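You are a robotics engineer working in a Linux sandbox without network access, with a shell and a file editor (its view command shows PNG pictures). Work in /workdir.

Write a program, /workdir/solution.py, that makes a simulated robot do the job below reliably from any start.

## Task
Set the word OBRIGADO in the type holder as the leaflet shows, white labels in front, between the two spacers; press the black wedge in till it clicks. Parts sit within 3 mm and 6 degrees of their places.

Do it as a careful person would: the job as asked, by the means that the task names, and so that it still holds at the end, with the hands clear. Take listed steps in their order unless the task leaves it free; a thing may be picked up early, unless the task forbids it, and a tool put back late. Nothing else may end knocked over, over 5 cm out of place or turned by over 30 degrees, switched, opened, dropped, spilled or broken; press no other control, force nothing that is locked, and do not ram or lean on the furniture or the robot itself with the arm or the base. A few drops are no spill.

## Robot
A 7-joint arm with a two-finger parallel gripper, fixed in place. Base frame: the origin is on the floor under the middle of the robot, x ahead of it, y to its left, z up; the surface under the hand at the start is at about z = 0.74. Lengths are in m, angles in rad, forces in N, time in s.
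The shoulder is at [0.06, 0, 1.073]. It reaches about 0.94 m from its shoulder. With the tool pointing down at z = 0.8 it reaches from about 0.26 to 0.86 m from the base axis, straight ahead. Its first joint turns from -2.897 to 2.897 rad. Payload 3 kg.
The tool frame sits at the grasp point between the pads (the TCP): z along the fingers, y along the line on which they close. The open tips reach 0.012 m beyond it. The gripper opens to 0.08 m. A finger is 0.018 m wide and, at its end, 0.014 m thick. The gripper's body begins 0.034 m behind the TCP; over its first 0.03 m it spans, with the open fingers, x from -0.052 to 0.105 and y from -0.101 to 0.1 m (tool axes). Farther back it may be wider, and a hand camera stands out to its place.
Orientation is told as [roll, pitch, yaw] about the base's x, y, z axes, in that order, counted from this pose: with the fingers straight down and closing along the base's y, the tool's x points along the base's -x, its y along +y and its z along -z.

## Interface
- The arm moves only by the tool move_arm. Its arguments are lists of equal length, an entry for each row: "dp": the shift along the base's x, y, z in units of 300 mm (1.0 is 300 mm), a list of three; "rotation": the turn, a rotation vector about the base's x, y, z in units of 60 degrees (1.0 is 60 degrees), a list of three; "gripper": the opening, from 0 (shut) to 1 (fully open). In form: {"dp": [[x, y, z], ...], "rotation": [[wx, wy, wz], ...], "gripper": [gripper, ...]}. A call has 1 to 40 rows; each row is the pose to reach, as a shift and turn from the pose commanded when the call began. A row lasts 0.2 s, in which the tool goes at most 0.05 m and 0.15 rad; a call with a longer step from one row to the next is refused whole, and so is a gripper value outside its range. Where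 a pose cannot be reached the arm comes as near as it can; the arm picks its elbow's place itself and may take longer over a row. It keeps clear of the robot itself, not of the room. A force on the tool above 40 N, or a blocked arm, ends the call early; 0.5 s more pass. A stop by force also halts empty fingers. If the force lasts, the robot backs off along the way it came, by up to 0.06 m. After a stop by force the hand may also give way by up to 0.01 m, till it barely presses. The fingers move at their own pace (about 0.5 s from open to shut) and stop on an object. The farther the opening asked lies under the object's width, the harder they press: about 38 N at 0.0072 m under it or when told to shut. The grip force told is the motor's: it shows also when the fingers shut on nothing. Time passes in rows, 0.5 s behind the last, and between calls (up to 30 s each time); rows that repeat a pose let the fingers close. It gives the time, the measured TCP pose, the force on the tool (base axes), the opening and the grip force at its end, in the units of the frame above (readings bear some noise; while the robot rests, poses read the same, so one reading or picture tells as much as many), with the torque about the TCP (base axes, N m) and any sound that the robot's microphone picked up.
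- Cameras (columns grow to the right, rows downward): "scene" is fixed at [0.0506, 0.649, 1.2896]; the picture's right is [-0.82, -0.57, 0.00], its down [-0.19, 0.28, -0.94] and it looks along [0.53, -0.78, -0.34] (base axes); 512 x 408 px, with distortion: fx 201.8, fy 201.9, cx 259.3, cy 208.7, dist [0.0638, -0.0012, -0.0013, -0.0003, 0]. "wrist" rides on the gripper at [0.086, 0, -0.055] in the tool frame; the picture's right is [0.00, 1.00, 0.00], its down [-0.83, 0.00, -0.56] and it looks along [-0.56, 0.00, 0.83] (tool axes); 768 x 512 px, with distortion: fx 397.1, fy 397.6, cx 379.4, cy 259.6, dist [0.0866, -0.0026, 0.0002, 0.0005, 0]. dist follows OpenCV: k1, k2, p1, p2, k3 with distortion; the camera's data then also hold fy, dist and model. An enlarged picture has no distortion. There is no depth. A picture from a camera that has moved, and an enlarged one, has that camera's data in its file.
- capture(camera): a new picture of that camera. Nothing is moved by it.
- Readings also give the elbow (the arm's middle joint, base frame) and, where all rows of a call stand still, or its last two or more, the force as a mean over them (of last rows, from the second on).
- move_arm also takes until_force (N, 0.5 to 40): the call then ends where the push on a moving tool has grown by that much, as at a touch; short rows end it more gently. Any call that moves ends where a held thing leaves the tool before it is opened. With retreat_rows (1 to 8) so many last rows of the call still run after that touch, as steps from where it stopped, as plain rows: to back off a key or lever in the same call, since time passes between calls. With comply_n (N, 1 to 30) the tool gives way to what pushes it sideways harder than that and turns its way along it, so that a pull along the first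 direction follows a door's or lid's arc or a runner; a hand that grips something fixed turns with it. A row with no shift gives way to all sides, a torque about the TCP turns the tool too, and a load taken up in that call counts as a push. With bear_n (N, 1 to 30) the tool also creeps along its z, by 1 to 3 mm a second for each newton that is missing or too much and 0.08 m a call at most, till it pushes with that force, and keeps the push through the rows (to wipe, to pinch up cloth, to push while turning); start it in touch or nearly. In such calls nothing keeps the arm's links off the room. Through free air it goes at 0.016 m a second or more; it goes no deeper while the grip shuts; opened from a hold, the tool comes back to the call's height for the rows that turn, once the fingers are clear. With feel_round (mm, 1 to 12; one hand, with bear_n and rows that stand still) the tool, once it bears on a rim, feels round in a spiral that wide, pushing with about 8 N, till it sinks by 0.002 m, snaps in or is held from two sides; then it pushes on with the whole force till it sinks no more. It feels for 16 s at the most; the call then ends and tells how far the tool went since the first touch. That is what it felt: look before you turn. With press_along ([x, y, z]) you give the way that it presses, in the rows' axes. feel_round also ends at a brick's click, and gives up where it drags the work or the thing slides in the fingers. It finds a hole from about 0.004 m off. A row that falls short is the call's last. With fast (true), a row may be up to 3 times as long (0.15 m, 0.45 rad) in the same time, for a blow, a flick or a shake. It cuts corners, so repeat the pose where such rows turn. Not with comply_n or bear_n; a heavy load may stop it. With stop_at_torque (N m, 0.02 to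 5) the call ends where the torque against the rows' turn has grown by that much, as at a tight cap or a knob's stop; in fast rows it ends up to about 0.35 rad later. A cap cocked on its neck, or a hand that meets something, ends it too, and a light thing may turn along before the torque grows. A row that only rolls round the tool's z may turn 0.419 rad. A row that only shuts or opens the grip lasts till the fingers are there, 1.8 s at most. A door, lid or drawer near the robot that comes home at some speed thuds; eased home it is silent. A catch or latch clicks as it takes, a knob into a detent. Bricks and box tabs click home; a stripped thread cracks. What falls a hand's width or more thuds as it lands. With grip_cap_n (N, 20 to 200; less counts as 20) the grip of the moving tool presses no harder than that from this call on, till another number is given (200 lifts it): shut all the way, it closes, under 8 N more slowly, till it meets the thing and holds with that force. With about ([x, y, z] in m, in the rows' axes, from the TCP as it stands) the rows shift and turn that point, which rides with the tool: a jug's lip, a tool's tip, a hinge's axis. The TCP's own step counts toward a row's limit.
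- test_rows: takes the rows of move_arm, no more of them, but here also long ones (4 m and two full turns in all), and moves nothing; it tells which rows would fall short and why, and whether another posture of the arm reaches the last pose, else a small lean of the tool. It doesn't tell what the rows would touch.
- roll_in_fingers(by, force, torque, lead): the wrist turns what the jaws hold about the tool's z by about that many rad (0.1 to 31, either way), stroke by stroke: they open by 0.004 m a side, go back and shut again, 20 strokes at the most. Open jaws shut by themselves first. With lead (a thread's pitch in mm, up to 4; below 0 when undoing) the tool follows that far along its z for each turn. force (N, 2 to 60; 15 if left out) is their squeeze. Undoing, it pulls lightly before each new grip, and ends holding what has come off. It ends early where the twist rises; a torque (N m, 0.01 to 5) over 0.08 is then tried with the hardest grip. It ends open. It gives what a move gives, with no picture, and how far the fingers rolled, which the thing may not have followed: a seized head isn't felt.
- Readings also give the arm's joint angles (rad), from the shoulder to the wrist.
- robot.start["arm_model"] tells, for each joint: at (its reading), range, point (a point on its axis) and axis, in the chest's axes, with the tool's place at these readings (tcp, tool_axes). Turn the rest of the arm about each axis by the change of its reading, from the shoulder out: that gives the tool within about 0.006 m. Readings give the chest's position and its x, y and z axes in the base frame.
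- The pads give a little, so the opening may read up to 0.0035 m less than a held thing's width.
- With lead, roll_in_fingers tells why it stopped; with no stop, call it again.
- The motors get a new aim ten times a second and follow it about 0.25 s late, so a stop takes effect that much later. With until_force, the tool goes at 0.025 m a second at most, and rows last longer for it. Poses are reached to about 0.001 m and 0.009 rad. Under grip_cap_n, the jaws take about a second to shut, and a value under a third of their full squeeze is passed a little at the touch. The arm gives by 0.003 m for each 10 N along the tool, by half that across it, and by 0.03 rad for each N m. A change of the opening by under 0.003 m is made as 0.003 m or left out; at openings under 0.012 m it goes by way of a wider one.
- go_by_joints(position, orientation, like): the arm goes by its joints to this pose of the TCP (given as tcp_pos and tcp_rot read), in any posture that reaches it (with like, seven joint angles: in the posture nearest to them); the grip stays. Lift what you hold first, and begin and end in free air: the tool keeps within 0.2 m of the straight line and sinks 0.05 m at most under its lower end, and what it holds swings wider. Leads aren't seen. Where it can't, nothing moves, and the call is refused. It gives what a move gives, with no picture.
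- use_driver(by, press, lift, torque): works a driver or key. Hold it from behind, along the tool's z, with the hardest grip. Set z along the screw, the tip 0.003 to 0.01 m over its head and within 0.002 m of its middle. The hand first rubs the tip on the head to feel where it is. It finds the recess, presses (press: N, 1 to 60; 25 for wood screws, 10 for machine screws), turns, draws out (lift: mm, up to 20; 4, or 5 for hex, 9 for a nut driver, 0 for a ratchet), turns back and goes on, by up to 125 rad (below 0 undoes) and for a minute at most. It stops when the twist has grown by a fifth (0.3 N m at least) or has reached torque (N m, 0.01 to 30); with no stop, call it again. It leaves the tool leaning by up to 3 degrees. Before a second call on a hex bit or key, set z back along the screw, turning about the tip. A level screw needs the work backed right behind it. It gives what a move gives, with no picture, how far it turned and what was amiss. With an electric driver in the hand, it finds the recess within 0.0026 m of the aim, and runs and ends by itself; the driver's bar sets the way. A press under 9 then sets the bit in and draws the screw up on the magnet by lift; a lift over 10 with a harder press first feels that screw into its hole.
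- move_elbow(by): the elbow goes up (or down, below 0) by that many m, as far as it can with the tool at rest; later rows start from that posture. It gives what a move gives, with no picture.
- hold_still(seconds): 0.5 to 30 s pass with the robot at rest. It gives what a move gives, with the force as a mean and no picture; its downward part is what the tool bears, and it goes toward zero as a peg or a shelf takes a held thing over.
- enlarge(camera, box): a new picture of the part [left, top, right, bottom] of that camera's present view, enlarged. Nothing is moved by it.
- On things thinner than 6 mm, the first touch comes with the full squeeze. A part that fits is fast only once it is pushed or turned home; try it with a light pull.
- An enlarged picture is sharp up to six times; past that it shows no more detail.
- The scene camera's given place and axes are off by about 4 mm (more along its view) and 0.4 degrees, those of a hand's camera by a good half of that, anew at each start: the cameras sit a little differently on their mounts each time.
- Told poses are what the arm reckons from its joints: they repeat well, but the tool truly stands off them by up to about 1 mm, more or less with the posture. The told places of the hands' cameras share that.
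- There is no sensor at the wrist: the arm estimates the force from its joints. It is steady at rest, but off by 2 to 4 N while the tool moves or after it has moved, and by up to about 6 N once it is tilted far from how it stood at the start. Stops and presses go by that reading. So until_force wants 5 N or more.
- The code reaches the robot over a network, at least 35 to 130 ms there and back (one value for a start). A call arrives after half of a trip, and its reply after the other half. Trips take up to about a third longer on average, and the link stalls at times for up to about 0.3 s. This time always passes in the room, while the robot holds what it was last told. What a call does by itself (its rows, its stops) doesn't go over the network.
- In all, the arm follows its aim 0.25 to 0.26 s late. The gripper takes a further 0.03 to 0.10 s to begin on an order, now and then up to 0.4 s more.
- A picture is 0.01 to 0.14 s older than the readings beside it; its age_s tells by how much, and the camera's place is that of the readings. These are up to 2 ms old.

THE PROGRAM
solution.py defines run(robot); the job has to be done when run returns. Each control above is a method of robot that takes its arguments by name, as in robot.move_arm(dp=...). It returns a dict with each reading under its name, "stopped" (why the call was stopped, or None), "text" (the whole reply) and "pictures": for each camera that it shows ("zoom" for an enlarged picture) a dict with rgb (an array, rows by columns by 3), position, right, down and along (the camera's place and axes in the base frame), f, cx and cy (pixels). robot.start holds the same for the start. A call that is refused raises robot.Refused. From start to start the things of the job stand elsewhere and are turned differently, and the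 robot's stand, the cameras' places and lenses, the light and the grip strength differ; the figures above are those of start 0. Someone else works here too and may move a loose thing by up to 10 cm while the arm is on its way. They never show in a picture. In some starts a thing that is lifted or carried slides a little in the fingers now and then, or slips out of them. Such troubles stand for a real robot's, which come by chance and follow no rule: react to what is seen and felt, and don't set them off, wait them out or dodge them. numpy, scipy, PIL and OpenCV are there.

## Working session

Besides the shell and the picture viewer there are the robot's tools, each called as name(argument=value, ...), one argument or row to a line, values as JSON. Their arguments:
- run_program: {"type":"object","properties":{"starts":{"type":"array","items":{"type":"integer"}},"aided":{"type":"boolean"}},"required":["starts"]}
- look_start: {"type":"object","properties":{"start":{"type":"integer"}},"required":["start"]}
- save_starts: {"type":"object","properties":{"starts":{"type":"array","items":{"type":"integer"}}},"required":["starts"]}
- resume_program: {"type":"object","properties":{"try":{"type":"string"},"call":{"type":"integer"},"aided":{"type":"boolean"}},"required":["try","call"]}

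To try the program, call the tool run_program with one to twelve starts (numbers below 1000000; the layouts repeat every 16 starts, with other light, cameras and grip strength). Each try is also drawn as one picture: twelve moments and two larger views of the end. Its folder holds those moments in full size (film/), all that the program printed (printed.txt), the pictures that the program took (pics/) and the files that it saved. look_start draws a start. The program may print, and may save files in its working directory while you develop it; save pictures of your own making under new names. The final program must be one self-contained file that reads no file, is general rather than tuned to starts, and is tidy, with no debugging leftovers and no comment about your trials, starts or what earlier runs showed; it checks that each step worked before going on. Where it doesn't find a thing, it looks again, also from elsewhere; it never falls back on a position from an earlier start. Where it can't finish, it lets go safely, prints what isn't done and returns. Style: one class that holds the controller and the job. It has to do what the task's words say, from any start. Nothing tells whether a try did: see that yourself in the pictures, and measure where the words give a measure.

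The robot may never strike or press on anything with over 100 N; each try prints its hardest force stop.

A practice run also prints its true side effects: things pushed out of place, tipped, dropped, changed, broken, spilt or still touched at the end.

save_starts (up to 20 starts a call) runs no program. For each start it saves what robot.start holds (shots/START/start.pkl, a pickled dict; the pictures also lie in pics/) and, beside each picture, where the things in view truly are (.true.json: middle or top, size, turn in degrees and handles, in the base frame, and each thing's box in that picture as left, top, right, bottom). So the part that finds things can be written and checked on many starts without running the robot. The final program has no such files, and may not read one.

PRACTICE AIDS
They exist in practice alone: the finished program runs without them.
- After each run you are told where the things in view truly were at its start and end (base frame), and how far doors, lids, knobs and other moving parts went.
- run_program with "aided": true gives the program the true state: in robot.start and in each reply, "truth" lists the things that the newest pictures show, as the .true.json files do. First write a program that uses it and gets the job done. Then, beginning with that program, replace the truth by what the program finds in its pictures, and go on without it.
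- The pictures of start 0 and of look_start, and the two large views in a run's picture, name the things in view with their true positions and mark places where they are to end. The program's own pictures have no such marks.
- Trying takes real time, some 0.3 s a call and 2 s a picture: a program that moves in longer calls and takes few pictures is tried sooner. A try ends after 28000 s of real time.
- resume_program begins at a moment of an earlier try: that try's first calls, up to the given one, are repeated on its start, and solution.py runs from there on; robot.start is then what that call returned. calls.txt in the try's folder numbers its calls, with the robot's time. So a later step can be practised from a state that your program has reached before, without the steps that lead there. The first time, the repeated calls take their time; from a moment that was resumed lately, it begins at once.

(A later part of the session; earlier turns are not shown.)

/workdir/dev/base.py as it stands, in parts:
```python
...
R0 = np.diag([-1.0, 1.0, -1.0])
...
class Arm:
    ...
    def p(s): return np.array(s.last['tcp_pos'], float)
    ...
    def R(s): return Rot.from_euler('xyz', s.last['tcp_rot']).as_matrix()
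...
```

View /workdir/view/a.png

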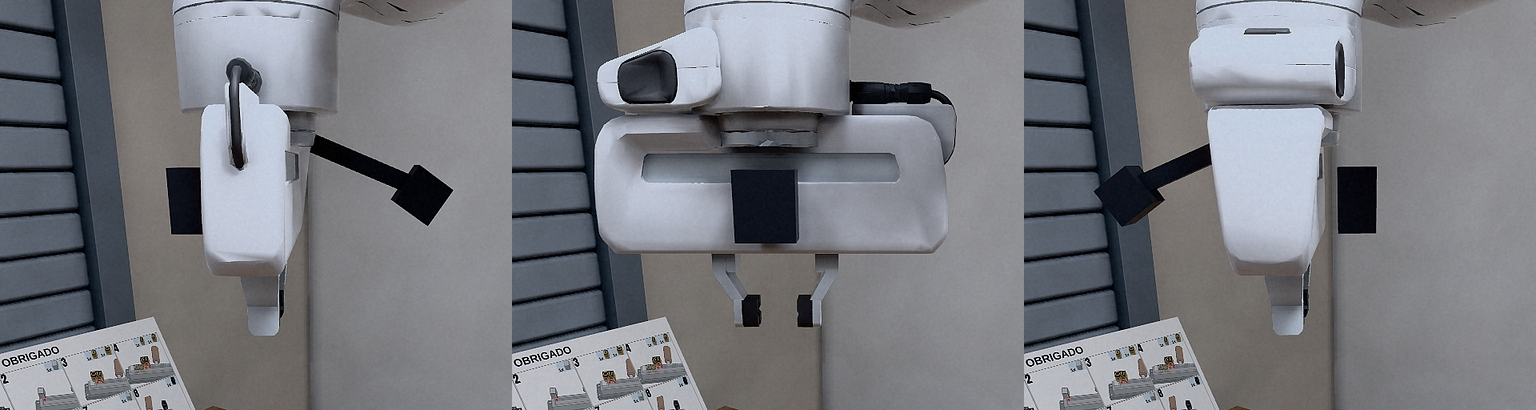

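View /workdir/view/b.png

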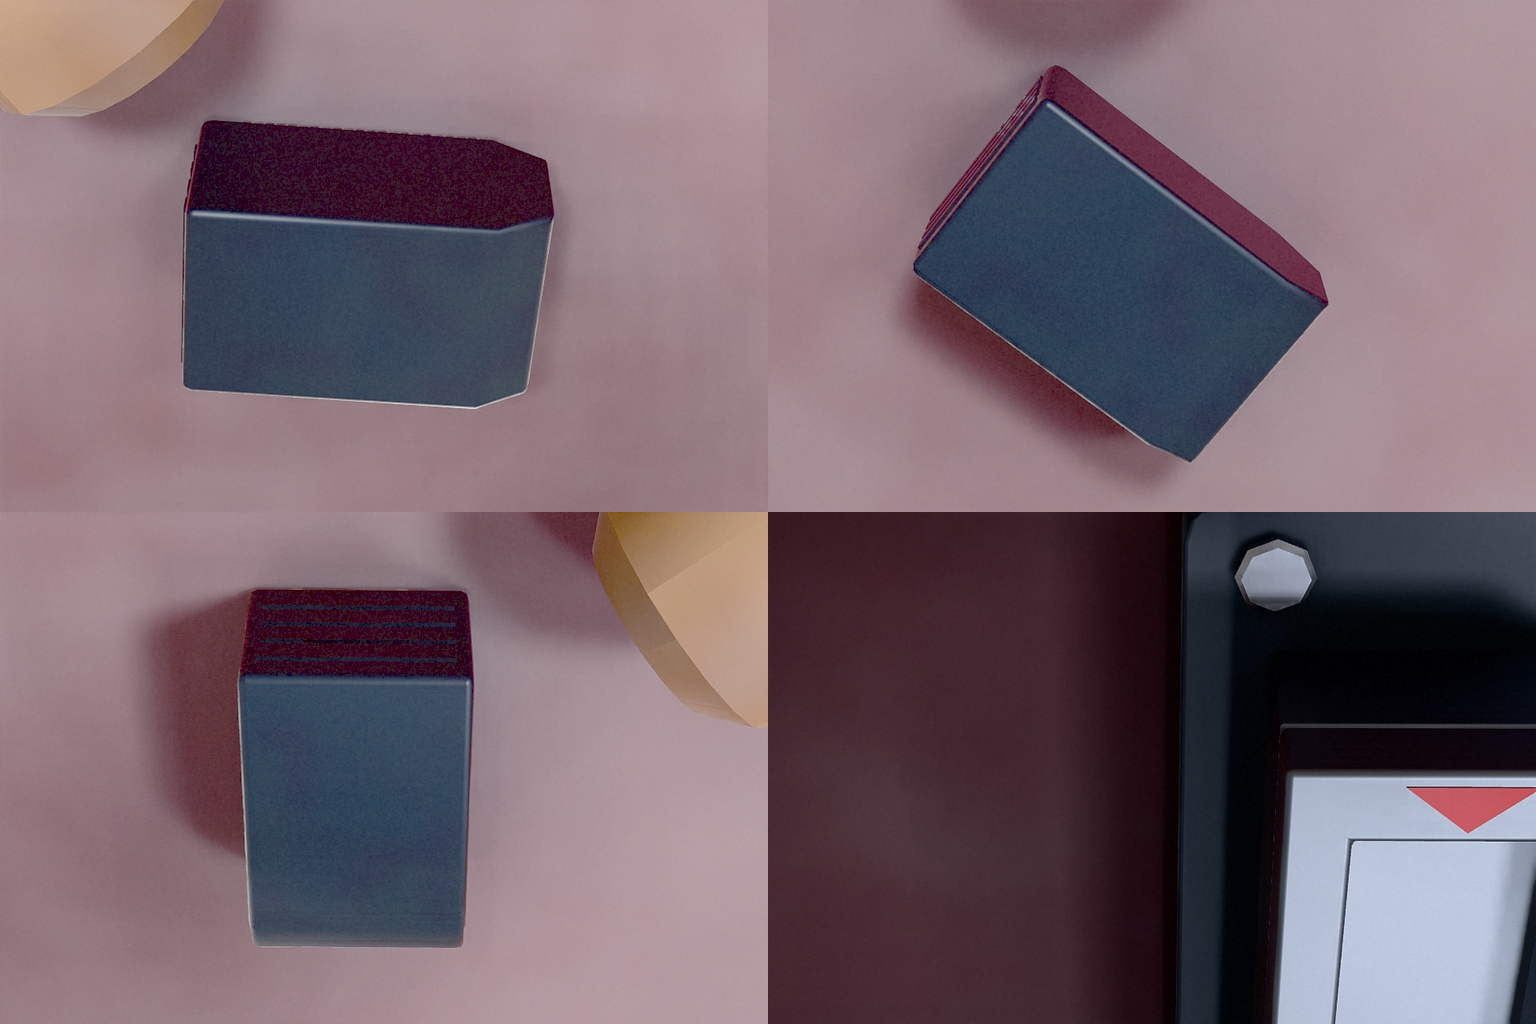

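```bash
cd /workdir && cat > dev/vis.py <<'EOF'
import numpy as np, cv2
from scipy.spatial.transform import Rotation as Rot
from scipy.optimize import least_squares
from scipy.ndimage import map_coordinates
class Pic:
    def __init__(s,d):
        s.rgb=d['rgb']; s.p0=np.array(d['position'],float)
        A=np.array([d['right'],d['down'],d['along']],float).T
        u,_,vt=np.linalg.svd(A); s.R0=u@vt
        s.f=np.array([d['f'],d.get('fy',d['f'])]); s.c=np.array([d['cx'],d['cy']]); s.dist=np.array(d.get('dist',[0]*5),float)
        s.set(np.zeros(6)); s.img=np.sqrt(s.rgb.astype(np.float32)/255)
    def set(s,c):
        s.p=s.p0+s.R0@c[:3]; s.R=s.R0@Rot.from_rotvec(c[3:6]).as_matrix()
    def proj(s,P):
        q=(np.asarray(P)-s.p)@s.R; x=q[...,0]/q[...,2]; y=q[...,1]/q[...,2]; r2=x*x+y*y
        k1,k2,p1,p2,k3=s.dist; k=1+r2*(k1+r2*(k2+r2*k3))
        return np.stack([x*k+2*p1*x*y+p2*(r2+2*x*x),y*k+p1*(r2+2*y*y)+2*p2*x*y],-1)*s.f+s.c
    def ray(s,uv):
        K=np.array([[s.f[0],0,s.c[0]],[0,s.f[1],s.c[1]],[0,0,1]])
        n=cv2.undistortPoints(np.array(uv,float).reshape(-1,1,2),K,s.dist).reshape(-1,2)
        return np.c_[n,np.ones(len(n))]@s.R.T
    def hit(s,uv,z):
        d=s.ray(uv); return s.p+d*((z-s.p[2])/d[:,2])[:,None]
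    def ortho(s,c,ex,ey,size,res):
        w,h=int(size[0]/res),int(size[1]/res)
        a,b=np.meshgrid((np.arange(w)-(w-1)/2)*res,(np.arange(h)-(h-1)/2)*res)
        uv=s.proj(np.array(c)+a[...,None]*np.array(ex)+b[...,None]*np.array(ey)).astype(np.float32)
        return cv2.remap(s.rgb,uv[...,0],uv[...,1],cv2.INTER_LINEAR)
EOF
python3 -c "
import sys; sys.path.insert(0,'dev')
from vis import *
import pickle
S=pickle.load(open('runs/003_start0/shots.pkl','rb'))
P=[Pic(list(s[2]['pictures'].values())[0]) for s in S if s[0]=='holder']
ims=[p.ortho([0.625,0.14,0.765],[0,-1,0],[-1,0,0],(0.25,0.08),0.0005)[...,::-1] for p in P]
ims.append(ims[0]*0)
cv2.imwrite('view/a.png',np.vstack([np.hstack(ims[i:i+3]) for i in range(0,12,3)]))
"
```

```text
(no output)
```

View /workdir/view/a.png

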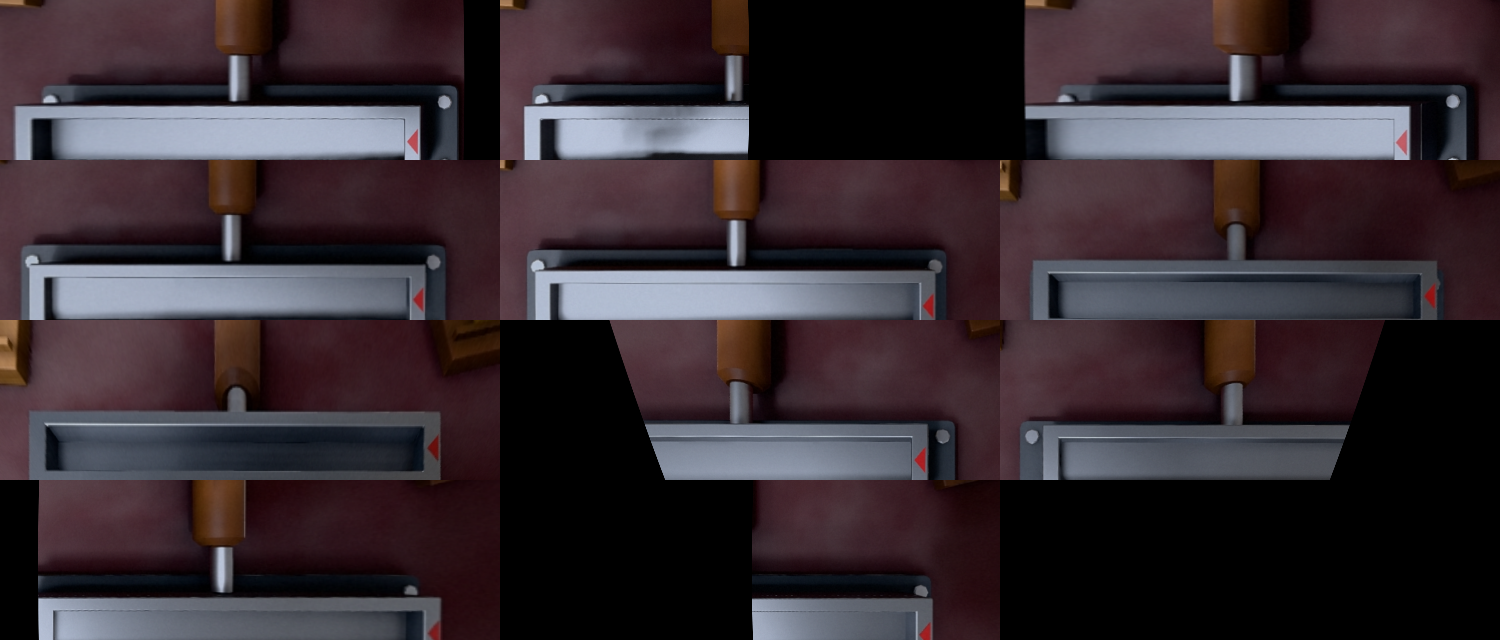

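```bash
cd /workdir && cat > dev/fit_holder.py <<'EOF'
import sys; sys.path.insert(0,'dev')
from vis import *
import pickle
S=pickle.load(open('runs/003_start0/shots.pkl','rb'))
P=[Pic(list(s[2]['pictures'].values())[0]) for s in S if s[0] in('holder','hz')]
A=[];b=[]
for p in P:
    r=p.rgb.astype(float); m=((r[...,0]>1.9*r[...,1])&(r[...,0]>1.9*r[...,2])&(r[...,0]>120)&(abs(r[...,1]-r[...,2])<15)).astype(np.uint8)
    n,l,st,c=cv2.connectedComponentsWithStats(m)
    if n<2: continue
    k=1+np.argmax(st[1:,4]); 
    if st[k,4]<30: continue
    d=p.ray(c[k])[0]; d/=np.linalg.norm(d); M=np.eye(3)-np.outer(d,d); A.append(M); b.append(M@p.p)
    print(st[k,4],p.hit(c[k],0.778))
X=np.linalg.lstsq(np.vstack(A),np.hstack(b),rcond=None)[0]; print(X,(np.vstack(A)@X-np.hstack(b)).round(4))
ims=[p.ortho([X[0],0.148,X[2]],[0,-1,0],[-1,0,0],(0.25,0.08),0.0005)[...,::-1] for p in P]
ims=ims[:15]
cv2.imwrite('view/a.png',np.vstack([np.hstack(ims[i:i+3]) for i in range(0,15,3)]))
EOF
python3 dev/fit_holder.py
```

```text
185 [[0.59675247 0.05548133 0.778     ]]
2644 [[0.59672341 0.05444252 0.778     ]]
79 [[0.59675092 0.05835378 0.778     ]]
151 [[0.59423963 0.05597051 0.778     ]]
136 [[0.59033549 0.05639723 0.778     ]]
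290 [[0.59224902 0.05472734 0.778     ]]
255 [[0.59705685 0.05379148 0.778     ]]
196 [[0.59129622 0.06118277 0.778     ]]
1906 [[0.59286673 0.06126756 0.778     ]]
[0.59403749 0.05593904 0.7740686 ] [-0.0019 -0.0003  0.0003 -0.0018 -0.0011 -0.0003 -0.0022 -0.0013  0.0006
  0.0004  0.0014 -0.0007  0.0017  0.0017 -0.      0.001   0.0014  0.0001
 -0.0037  0.0023 -0.001   0.004  -0.0021  0.0003  0.0025 -0.0019  0.0007]
```

View /workdir/view/a.png

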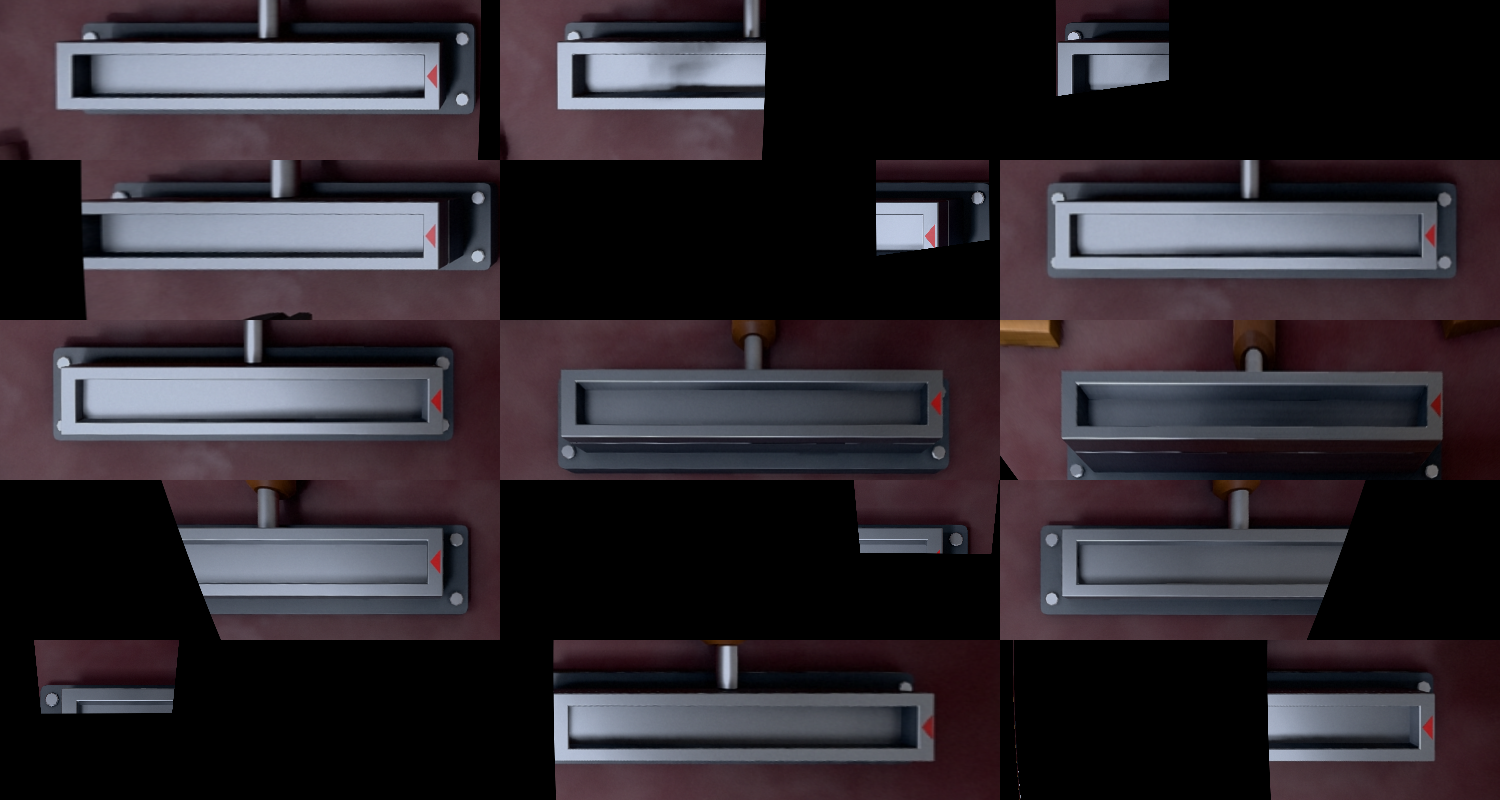

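```bash
cd /workdir && cat >> dev/vis.py <<'EOF'
def find_edges(p,A,B,reach,n):
    """for n samples on segments A->B: image point of the strongest edge nearby and normal"""
    t=(np.arange(n)+.5)/n; P=A+(B-A)*t[:,None]
    uv=p.proj(P); tg=p.proj(P+(B-A)*0.3/n)-p.proj(P-(B-A)*0.3/n); L=np.linalg.norm(tg,axis=1,keepdims=True); nr=np.c_[-tg[:,1],tg[:,0]]/L
    z=(P-p.p)@p.R[:,2]; r=max(2.5,reach*p.f[0]/np.median(z)); k=np.arange(-r,r+.01,0.5)
    Q=uv[:,None,None]+k[None,:,None,None]*nr[:,None,None]+np.linspace(-.5,.5,5)[None,None,:,None]*tg[:,None,None]
    H,W=p.rgb.shape[:2]
    ok=(Q[...,0].min((1,2))>1)&(Q[...,0].max((1,2))<W-2)&(Q[...,1].min((1,2))>1)&(Q[...,1].max((1,2))<H-2)&(z>0.02)
    q=Q.reshape(n,-1,2).astype(np.float32); v=cv2.remap(p.img,q[...,0],q[...,1],cv2.INTER_LINEAR).reshape(n,len(k),5,3).mean(2)
    g=np.linalg.norm(v[:,2:]-v[:,:-2],axis=2); k=k[1:-1]
    i=np.clip(np.argmax(g*(1-0.4*(k/r)**2),1),1,len(k)-2); j=np.arange(n)
    a,b,c=g[j,i-1],g[j,i],g[j,i+1]; ok&=(b>=a)&(b>=c)&(b>0.03)
    o=k[i]+0.25*(a-c)/np.minimum(a-2*b+c,-1e-6)
    return t[ok],(uv+o[:,None]*nr)[ok],nr[ok],z[ok]/p.f[0]
EOF
cat > dev/fit_holder.py <<'EOF'
import sys; sys.path.insert(0,'dev')
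from vis import *
import pickle
np.set_printoptions(suppress=True,precision=5,linewidth=150)
S=pickle.load(open('runs/003_start0/shots.pkl','rb'))
P=[Pic(list(s[2]['pictures'].values())[0]) for s in S if s[0] in('holder','hz')]
obs=[]
for p in P:
    r=p.rgb.astype(float); m=((r[...,0]>1.9*r[...,1])&(r[...,0]>1.9*r[...,2])&(r[...,0]>120)&(abs(r[...,1]-r[...,2])<15)).astype(np.uint8)
    n,l,st,c=cv2.connectedComponentsWithStats(m)
    if n<2: continue
    k=1+np.argmax(st[1:,4]); 
    if st[k,4]>30: obs.append((p,c[k]))
def f(x):
    r=[]
    for p,c in obs: p.set(x[:6]); r+=list((p.proj(x[6:])-c)*0.17/p.f[0]/0.0005)
    return np.r_[r,x[:3]/0.003,x[3:6]/0.005]
x=least_squares(f,np.r_[np.zeros(6),0.594,0.056,0.774],x_scale=1e-3).x; print(x,f(x).round(1))
def rect(c,yaw,L,W):
    u=np.array([np.cos(yaw),np.sin(yaw),0]); v=np.array([-u[1],u[0],0]); C=[c+a*u*L/2+b*v*W/2 for a,b in((-1,-1),(1,-1),(1,1),(-1,1))]
    return [(C[i],C[(i+1)%4]) for i in range(4)]
def model(x): return rect(x[6:9],x[9],x[10],x[11])+rect(x[6:9],x[9],x[12],x[13])
x=np.r_[x[:6],x[6],x[7]+0.0915,x[8],-np.pi/2,0.190,0.033,0.176,0.021]
for reach in (0.003,0.002,0.0012,0.0008,0.0008):
    O=[]
    for p in P:
        p.set(x[:6])
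        for k,(A,B) in enumerate(model(x)):
            O.append((p,k,*find_edges(p,A+(B-A)*.05,B+(A-B)*.05,reach,20 if k%2==0 else 6)))
    def g(x,split=False):
        M=model(x); r=[]
        for p in P:p.set(x[:6])
        for p,k,t,e,n,s in O:
            A,B=M[k]; r.append(((p.proj(A+(B-A)*(.05+.9*t[:,None]))-e)*n).sum(1)*s/0.0003)
        return r if split else np.r_[np.hstack(r),x[:3]/0.001,x[3:6]/0.002]
    x=least_squares(g,x,loss='cauchy',x_scale=1e-3).x; print(x, np.median(abs(g(x)))*.3)
r=g(x,True)
for i in range(len(P)): print(i,np.array([np.median(a)*.3 if len(a) else np.nan for a in r[8*i:8*i+8]]).round(2))
pickle.dump(x,open('dev/h0.pkl','wb'))
ims=[P[i].ortho([x[6],x[7]+d,x[8]],[0,-1,0],[-1,0,0],(0.05,0.05),0.0001)[...,::-1] for i,d in ((2,0.08),(4,-0.08),(14,-0.08),(0,.08),(7,.08),(8,.08))]
cv2.imwrite('view/a.png',np.vstack([np.hstack(ims[:3]),np.hstack(ims[3:])]))
EOF
python3 dev/fit_holder.py
```

```text
[ 0.00278 -0.003    0.00406 -0.00855  0.00023 -0.00996  0.59418  0.05703  0.77065] [-0.3  0.6 -2.5  0.1  0.3  0.1 -0.2  1.9 -0.1  0.4 -0.4  3.9  1.8 -9.1  2.6  1.4 -1.3  1.6  0.9 -1.   1.4 -1.7  0.  -2. ]
[ 0.00276 -0.00079  0.00319 -0.00169  0.00059 -0.0026   0.59342  0.14978  0.77173 -1.56981  0.19021  0.03372  0.1753   0.02148] 0.17074893691421297
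[ 0.0027  -0.00067  0.00335 -0.00127  0.00084 -0.00157  0.59344  0.14981  0.77178 -1.56992  0.19005  0.03366  0.17503  0.02154] 0.16387306446125532
[ 0.00268 -0.00066  0.00334 -0.00128  0.00097 -0.00152  0.59344  0.14982  0.77182 -1.56985  0.19001  0.03365  0.17498  0.02156] 0.15266687109541272
[ 0.00261 -0.00071  0.00333 -0.00151  0.00136 -0.00133  0.59343  0.14987  0.77178 -1.56993  0.19006  0.03365  0.17503  0.02159] 0.1498364439460171
[ 0.00265 -0.00071  0.00345 -0.00148  0.0011  -0.00153  0.59344  0.14982  0.77179 -1.56975  0.18992  0.03363  0.17494  0.02156] 0.15340436484009254
0 [-0.01 -0.34  0.18 -0.3  -0.23  0.   -0.04 -0.01]
1 [ 0.35   nan -0.03 -0.08  0.02   nan  0.08 -0.17]
2 [  nan   nan  0.32   nan   nan   nan  0.11 -0.38]
3 [-0.    0.05  0.11   nan -0.16  0.   -0.2    nan]
4 [ nan 0.29 0.02  nan  nan 0.04  nan  nan]
5 [ 0.08  0.   -0.13  0.03  0.07 -0.07 -0.13 -0.25]
6 [ 0.04  0.02  0.05  0.19  0.07  0.17  0.12 -0.27]
7 [-0.1  -0.02 -0.14  0.1  -0.14  0.22  0.21  0.17]
8 [-0.18 -0.26 -0.08 -0.03  0.2   0.09  0.32  0.28]
9 [ 0.21   nan -0.03   nan -0.06 -0.44 -0.11   nan]
10 [  nan   nan -0.37   nan   nan  0.08 -0.22   nan]
11 [-0.04   nan -0.    0.39  0.03   nan  0.22  0.3 ]
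12 [  nan   nan -0.16  0.23   nan   nan -0.39  0.29]
13 [ 0.06  0.2  -0.11   nan  0.36  0.66  0.11 -0.29]
14 [-0.06 -0.18  0.03   nan  0.2   0.08  0.15   nan]
15 [  nan -0.19 -0.09   nan   nan -0.03  0.21   nan]
```

View /workdir/view/a.png

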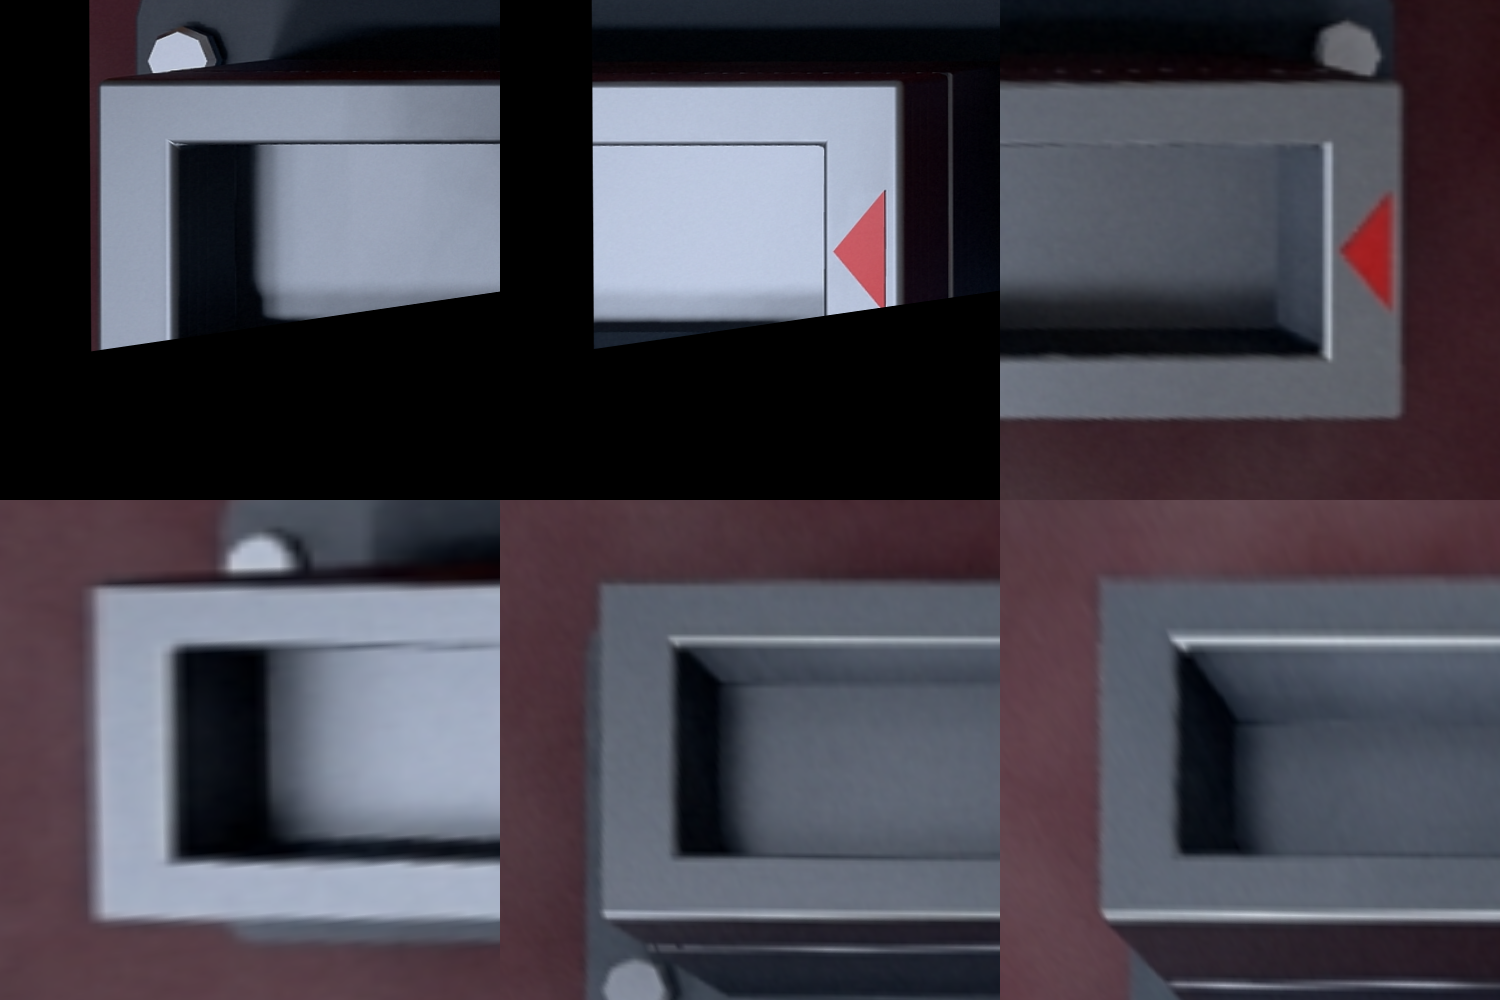

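```bash
cd /workdir
python3 - <<'EOF'
import sys; sys.path.insert(0,'dev')
from vis import *
import pickle,json,glob
np.set_printoptions(suppress=True,precision=4,linewidth=150)
x=pickle.load(open('dev/h0.pkl','rb'))
p=Pic(pickle.load(open('runs/002_start0/leaf.pkl','rb'))['pictures']['wrist']); p.set(x[:6])
# corners in rotated image -> original
C={'bl':(233,357),'br':(634,364),'tl':(237,73)}
for k,(u,v) in C.items():
    uv=(767-u,511-v); print(k,[p.hit(uv,z)[0] for z in ((0.74,0.745,0.75) if k[0]=='b' else (0.99,1.0,1.005))])
for i in range(16):
    T=json.load(open(f'shots/{i}/pics/000_wrist.true.json'))['things']+json.load(open(f'shots/{i}/pics/000_scene.true.json'))['things']
    print(i,sorted({t['foot_top_z'][0] for t in T}),{(t['name'],tuple(t['size'])) for t in T if t['name'][7] in 'eu'})
EOF
```

```text
bl [array([0.8471, 0.3221, 0.74  ]), array([0.8421, 0.3194, 0.745 ]), array([0.837 , 0.3168, 0.75  ])]
br [array([ 0.8368, -0.1065,  0.74  ]), array([ 0.8319, -0.1025,  0.745 ]), array([ 0.8269, -0.0984,  0.75  ])]
tl [array([1.1497, 0.3646, 0.99  ]), array([1.061 , 0.3347, 1.    ]), array([1.0166, 0.3197, 1.005 ])]
0 [0.74, 0.748] set()
1 [0.74, 0.748] set()
2 [0.74, 0.748] {('letter e type', (0.013, 0.02, 0.023))}
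3 [0.74, 0.748] {('letter e type', (0.013, 0.02, 0.023))}
4 [0.74, 0.748] set()
5 [0.74, 0.748] {('letter u type', (0.019, 0.02, 0.023)), ('letter e type', (0.013, 0.02, 0.023))}
6 [0.74, 0.748] {('letter u type', (0.019, 0.02, 0.023))}
7 [0.74, 0.748] {('letter u type', (0.019, 0.02, 0.023))}
8 [0.74, 0.748] {('letter u type', (0.019, 0.02, 0.023))}
9 [0.74, 0.748] {('letter e type', (0.013, 0.02, 0.023))}
10 [0.74, 0.748] {('letter u type', (0.019, 0.02, 0.023))}
11 [0.74, 0.748] {('letter u type', (0.019, 0.02, 0.023))}
12 [0.74, 0.748] {('letter u type', (0.019, 0.02, 0.023))}
13 [0.74, 0.748] set()
14 [0.74, 0.748] set()
15 [0.74, 0.748] set()
```

save_starts(
  starts=[16,17,18,19,20,21,22,23,24,25,26,27,28,29,30,31,47,63],
)

```text
shots/16: start.pkl, pics/000_scene.true.json, pics/000_wrist.true.json
shots/17: start.pkl, pics/000_scene.true.json, pics/000_wrist.true.json
shots/18: start.pkl, pics/000_scene.true.json, pics/000_wrist.true.json
shots/19: start.pkl, pics/000_scene.true.json, pics/000_wrist.true.json
shots/20: start.pkl, pics/000_scene.true.json, pics/000_wrist.true.json
shots/21: start.pkl, pics/000_scene.true.json, pics/000_wrist.true.json
shots/22: start.pkl, pics/000_scene.true.json, pics/000_wrist.true.json
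shots/23: start.pkl, pics/000_scene.true.json, pics/000_wrist.true.json
shots/24: start.pkl, pics/000_scene.true.json, pics/000_wrist.true.json
shots/25: start.pkl, pics/000_scene.true.json, pics/000_wrist.true.json
shots/26: start.pkl, pics/000_scene.true.json, pics/000_wrist.true.json
shots/27: start.pkl, pics/000_scene.true.json, pics/000_wrist.true.json
shots/28: start.pkl, pics/000_scene.true.json, pics/000_wrist.true.json
shots/29: start.pkl, pics/000_scene.true.json, pics/000_wrist.true.json
shots/30: start.pkl, pics/000_scene.true.json, pics/000_wrist.true.json
shots/31: start.pkl, pics/000_scene.true.json, pics/000_wrist.true.json
shots/47: start.pkl, pics/000_scene.true.json, pics/000_wrist.true.json
shots/63: start.pkl, pics/000_scene.true.json, pics/000_wrist.true.json
```

```bash
cd /workdir && python3 -c "
import json,pickle
for i in [0,16,1,17,2,18,3,19,13,29,14,30,15,31,47,63]:
    d=pickle.load(open(f'shots/{i}/start.pkl','rb'))
    T={}
    for c in ('wrist','scene'):
        for t in json.load(open(f'shots/{i}/pics/000_{c}.true.json'))['things']:
            T[(t['name'],tuple(t['centre']))]=t
    w=d['pictures']['wrist']
    print(i,d['tcp_pos'],'f',w['f'],w['cx'],w['dist'][:2],end=' ')
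    print(' '.join(f\"{k[0].replace('letter ','').replace('type','').strip()}({k[1][0]:.3f},{k[1][1]:.3f},{T[k]['yaw']:.0f})\" for k in sorted(T) if k[0] in ('letter r type','type wedge','letter a type')))
"
python3 - <<'EOF'
import cv2,numpy as np
ims=[cv2.resize(cv2.imread(f'/workdir/shots/{i}/pics/000_wrist.png'),None,fx=.5,fy=.5,interpolation=cv2.INTER_AREA) for i in range(16,32)]
cv2.imwrite('/workdir/view/a.png',np.vstack([np.hstack(ims[i:i+4]) for i in range(0,16,4)]))
EOF
```

```text
0 [0.4357, 0.0867, 1.0789] f 397.1 379.4 [ 0.0866 -0.0026] a(0.747,0.391,-92) r(0.709,-0.035,-76) wedge(0.729,0.150,51)
16 [0.4292, 0.0483, 1.0913] f 397.1 379.4 [ 0.0866 -0.0026] a(0.747,0.391,-92) r(0.709,-0.035,-76) wedge(0.729,0.150,51)
1 [0.2347, 0.313, 1.036] f 397.1 379.4 [ 0.0866 -0.0026] a(0.731,0.259,-79) r(0.686,-0.075,-82) wedge(0.516,0.067,160)
17 [0.3649, -0.1339, 1.0598] f 397.1 379.4 [ 0.0866 -0.0026] a(0.731,0.259,-79) r(0.686,-0.075,-82) wedge(0.516,0.067,160)
2 [0.3988, 0.2461, 1.0056] f 397.1 379.4 [ 0.0866 -0.0026] a(0.775,0.331,-73) r(0.760,-0.063,-79) wedge(0.582,0.101,59)
18 [0.4555, 0.118, 0.9861] f 397.1 379.4 [ 0.0866 -0.0026] a(0.775,0.331,-73) r(0.760,-0.063,-79) wedge(0.582,0.101,59)
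3 [0.43, 0.1123, 1.0133] f 397.1 379.4 [ 0.0866 -0.0026] a(0.726,0.229,-91) r(0.705,-0.140,-67) wedge(0.678,-0.006,82)
19 [0.5172, 0.2054, 1.0141] f 397.1 379.4 [ 0.0866 -0.0026] a(0.726,0.229,-91) r(0.705,-0.140,-67) wedge(0.678,-0.006,82)
13 [0.3663, -0.1258, 1.0668] f 397.1 379.4 [ 0.0866 -0.0026] a(0.433,-0.686,-179) r(0.131,-0.640,-162) wedge(0.264,-0.446,-154)
29 [0.3958, -0.2503, 1.0055] f 397.1 379.4 [ 0.0866 -0.0026] a(0.433,-0.686,-179) r(0.131,-0.640,-162) wedge(0.264,-0.446,-154)
14 [0.4021, 0.0818, 1.0748] f 397.1 379.4 [ 0.0866 -0.0026] a(0.819,0.239,-80) r(0.764,-0.008,-101) wedge(0.731,-0.269,171)
30 [0.4015, 0.0861, 1.0565] f 397.1 379.4 [ 0.0866 -0.0026] a(0.819,0.239,-80) r(0.764,-0.008,-101) wedge(0.731,-0.269,171)
15 [0.3948, -0.3057, 1.08] f 397.1 379.4 [ 0.0866 -0.0026] a(0.825,0.177,-106) r(0.737,-0.110,3) wedge(0.554,-0.022,-173)
31 [0.4825, -0.0495, 1.0022] f 397.1 379.4 [ 0.0866 -0.0026] a(0.824,0.177,-106) r(0.737,-0.110,3) wedge(0.554,-0.022,-173)
47 [0.4758, -0.083, 1.0505] f 397.1 379.4 [ 0.0866 -0.0026] a(0.824,0.177,-106) r(0.737,-0.110,3) wedge(0.554,-0.022,-173)
63 [0.4522, 0.0432, 1.0319] f 397.1 379.4 [ 0.0866 -0.0026] a(0.824,0.177,-106) r(0.737,-0.110,3) wedge(0.554,-0.022,-173)
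```

View /workdir/view/a.png

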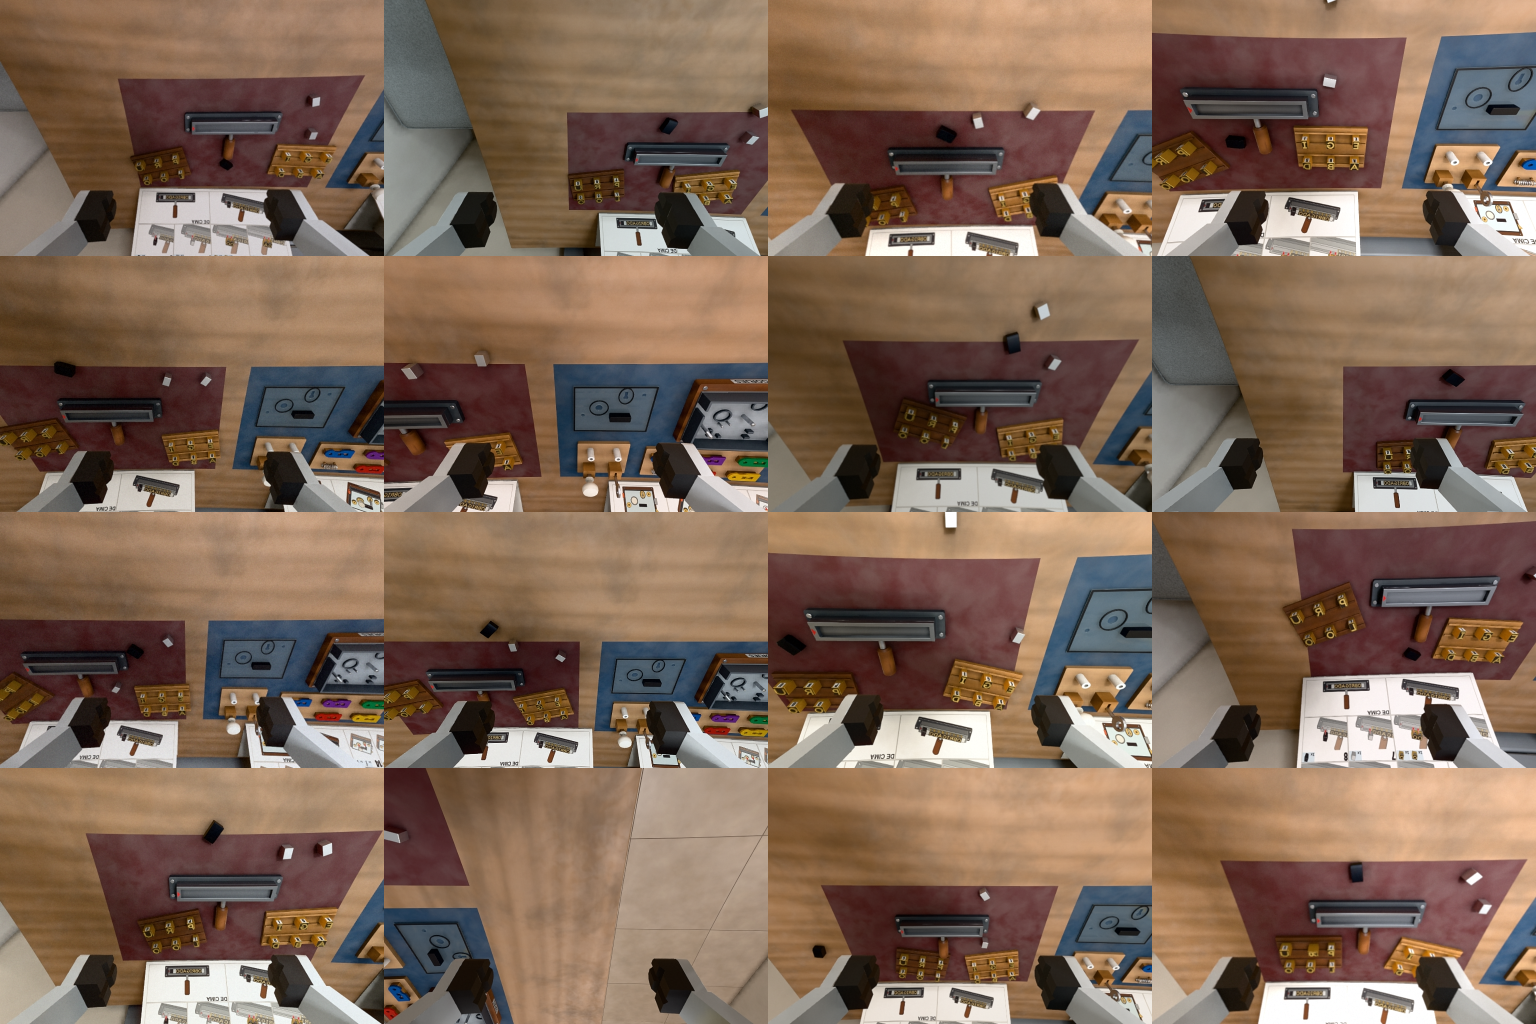

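```bash
cd /workdir && cat > dev/base.py <<'EOF'
import numpy as np, cv2, pickle, json
from scipy.spatial.transform import Rotation as Rot
R0 = np.diag([-1.0, 1.0, -1.0]); Z=np.array([0,0,1.])
def rz(a): return Rot.from_euler('z', a).as_matrix()
def ry(a): return Rot.from_euler('y', a).as_matrix()
def rx(a): return Rot.from_euler('x', a).as_matrix()
class Arm:
    def __init__(s, robot):
        s.r = robot; s.last = robot.start; s.grip = min(1,robot.start['grip_width']/0.08); s.sync(); s.shots=[]
    def sync(s): s.ap,s.aR=s.p,s.R
    @property
    def p(s): return np.array(s.last['tcp_pos'], float)
    @property
    def R(s): return Rot.from_euler('xyz', s.last['tcp_rot']).as_matrix()
    def go(s, p=None, R=None, grip=None, step=0.04, astep=0.14, hold=0, tag='', **kw):
        p=s.ap if p is None else np.array(p,float)
        if R is None: R = s.aR
        if grip is not None: s.grip = grip/0.08
        d = p - s.ap; w = Rot.from_matrix(R @ s.aR.T).as_rotvec()
        n = int(max(1, np.ceil(np.linalg.norm(d)/step), np.ceil(np.linalg.norm(w)/astep)))
        f = list(np.arange(1, n+1)/n) + [1.0]*hold
        l=s.last = s.r.move_arm(dp=[(d*k/0.3).tolist() for k in f], rotation=[(w*k/(np.pi/3)).tolist() for k in f], gripper=[s.grip]*len(f), **kw)
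        s.ap,s.aR=p,R
        if l['stopped']: s.sync()
        extra={k:v for k,v in l.items() if k not in ('stopped','text','time','tcp_pos','tcp_rot','ft_force','ft_torque','grip_width','gripper_force','joint angles','elbow','chest position','chest axes','pictures','truth',"joints allow a turn about the tool's z of")}
        print(tag, np.round(p,4), '->', l['tcp_pos'], l['tcp_rot'], 'F', l['ft_force'], 'w', l['grip_width'], l['gripper_force'], l['stopped'], 't', l['time'], extra or '')
        return l
    def campose(s, target, dist, R):
        Rt = R @ R0
        return np.array(target) - Rt @ np.array([-0.563, 0, 0.826])*dist - Rt @ np.array([0.086,0,-0.055])
    def shot(s,tag,box=None):
        c=s.r.enlarge(camera='wrist',box=box) if box else s.r.capture(camera='wrist')
        s.shots.append((tag,{k:v for k,v in s.last.items() if k!='pictures'},c)); return c
    def save(s): pickle.dump(s.shots,open('shots.pkl','wb'))
EOF
cat dev/base.py > solution.py; cat >> solution.py <<'EOF'
def run(robot):
    a = Arm(robot)
    T=robot.start['truth']
    def get(n): return [t for t in T if n in t['name']]
    H=np.array([0.5934,0.1498,0.772]); u=np.array([0,-1.,0]); RH=rz(np.pi/2)
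    seq=[get('spacer')[0],get('letter o')[0],get('letter b')[0],get('letter r')[0],get('letter i')[0],get('letter g')[0],get('letter a')[0],get('letter d')[0],get('letter o')[1],get('spacer')[1]]
    s=-0.0873
    a.go([0.55,0.2,0.9],RH,grip=0.034)
    a.shot('empty',[234,312,534,512])
    for t in seq:
        w,_,h=t['size']; yaw=np.radians(t['yaw'])
        if 'spacer' in t['name'] and np.sin(yaw)>0: yaw+=np.pi
        R=rz(yaw+np.pi); ex=np.array([np.cos(yaw),np.sin(yaw),0]); off=max(0,0.0105-w/2)
        g=np.array(t['centre'])+ex*off; g[2]=t['foot_top_z'][0]+0.0205
        print('==',t['name'])
        a.go([g[0],g[1],0.82],R,grip=0.034,tag='over')
        a.go(g,step=0.02,tag='down')
        a.go(grip=0,tag='shut',hold=2)
        a.go([g[0],g[1],0.82],tag='lift')
        q=H+u*(s+w/2+off+0.002); q[2]=0.772+0.0205+0.004
        a.go([q[0],q[1],0.82],RH,tag='carry')
        a.go(q,step=0.02,tag='hover',hold=1)
        a.shot('held',[234,312,534,512]); a.shot('heldfull')
        a.go(q-Z*0.013,step=0.004,until_force=6,tag='seat')
        a.go(a.ap+Z*0.0005,tag='ease')
        a.go(a.ap-u*0.005,step=0.002,until_force=6,tag='slide')
        print('contact s',(a.p-H)@u-off-w/2,'expected',s)
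        a.go(grip=0.030,tag='open',hold=1)
        a.go([*a.ap[:2],0.83],tag='up')
        c=a.shot('set'); print([ (x['name'],x['centre'],x['yaw'],x['tilt']) for x in c['truth'] if abs(x['centre'][0]-H[0])<0.005 and x['centre'][2]>0.77])
        s+=w
    a.save()
EOF
```

```text
(no output)
```

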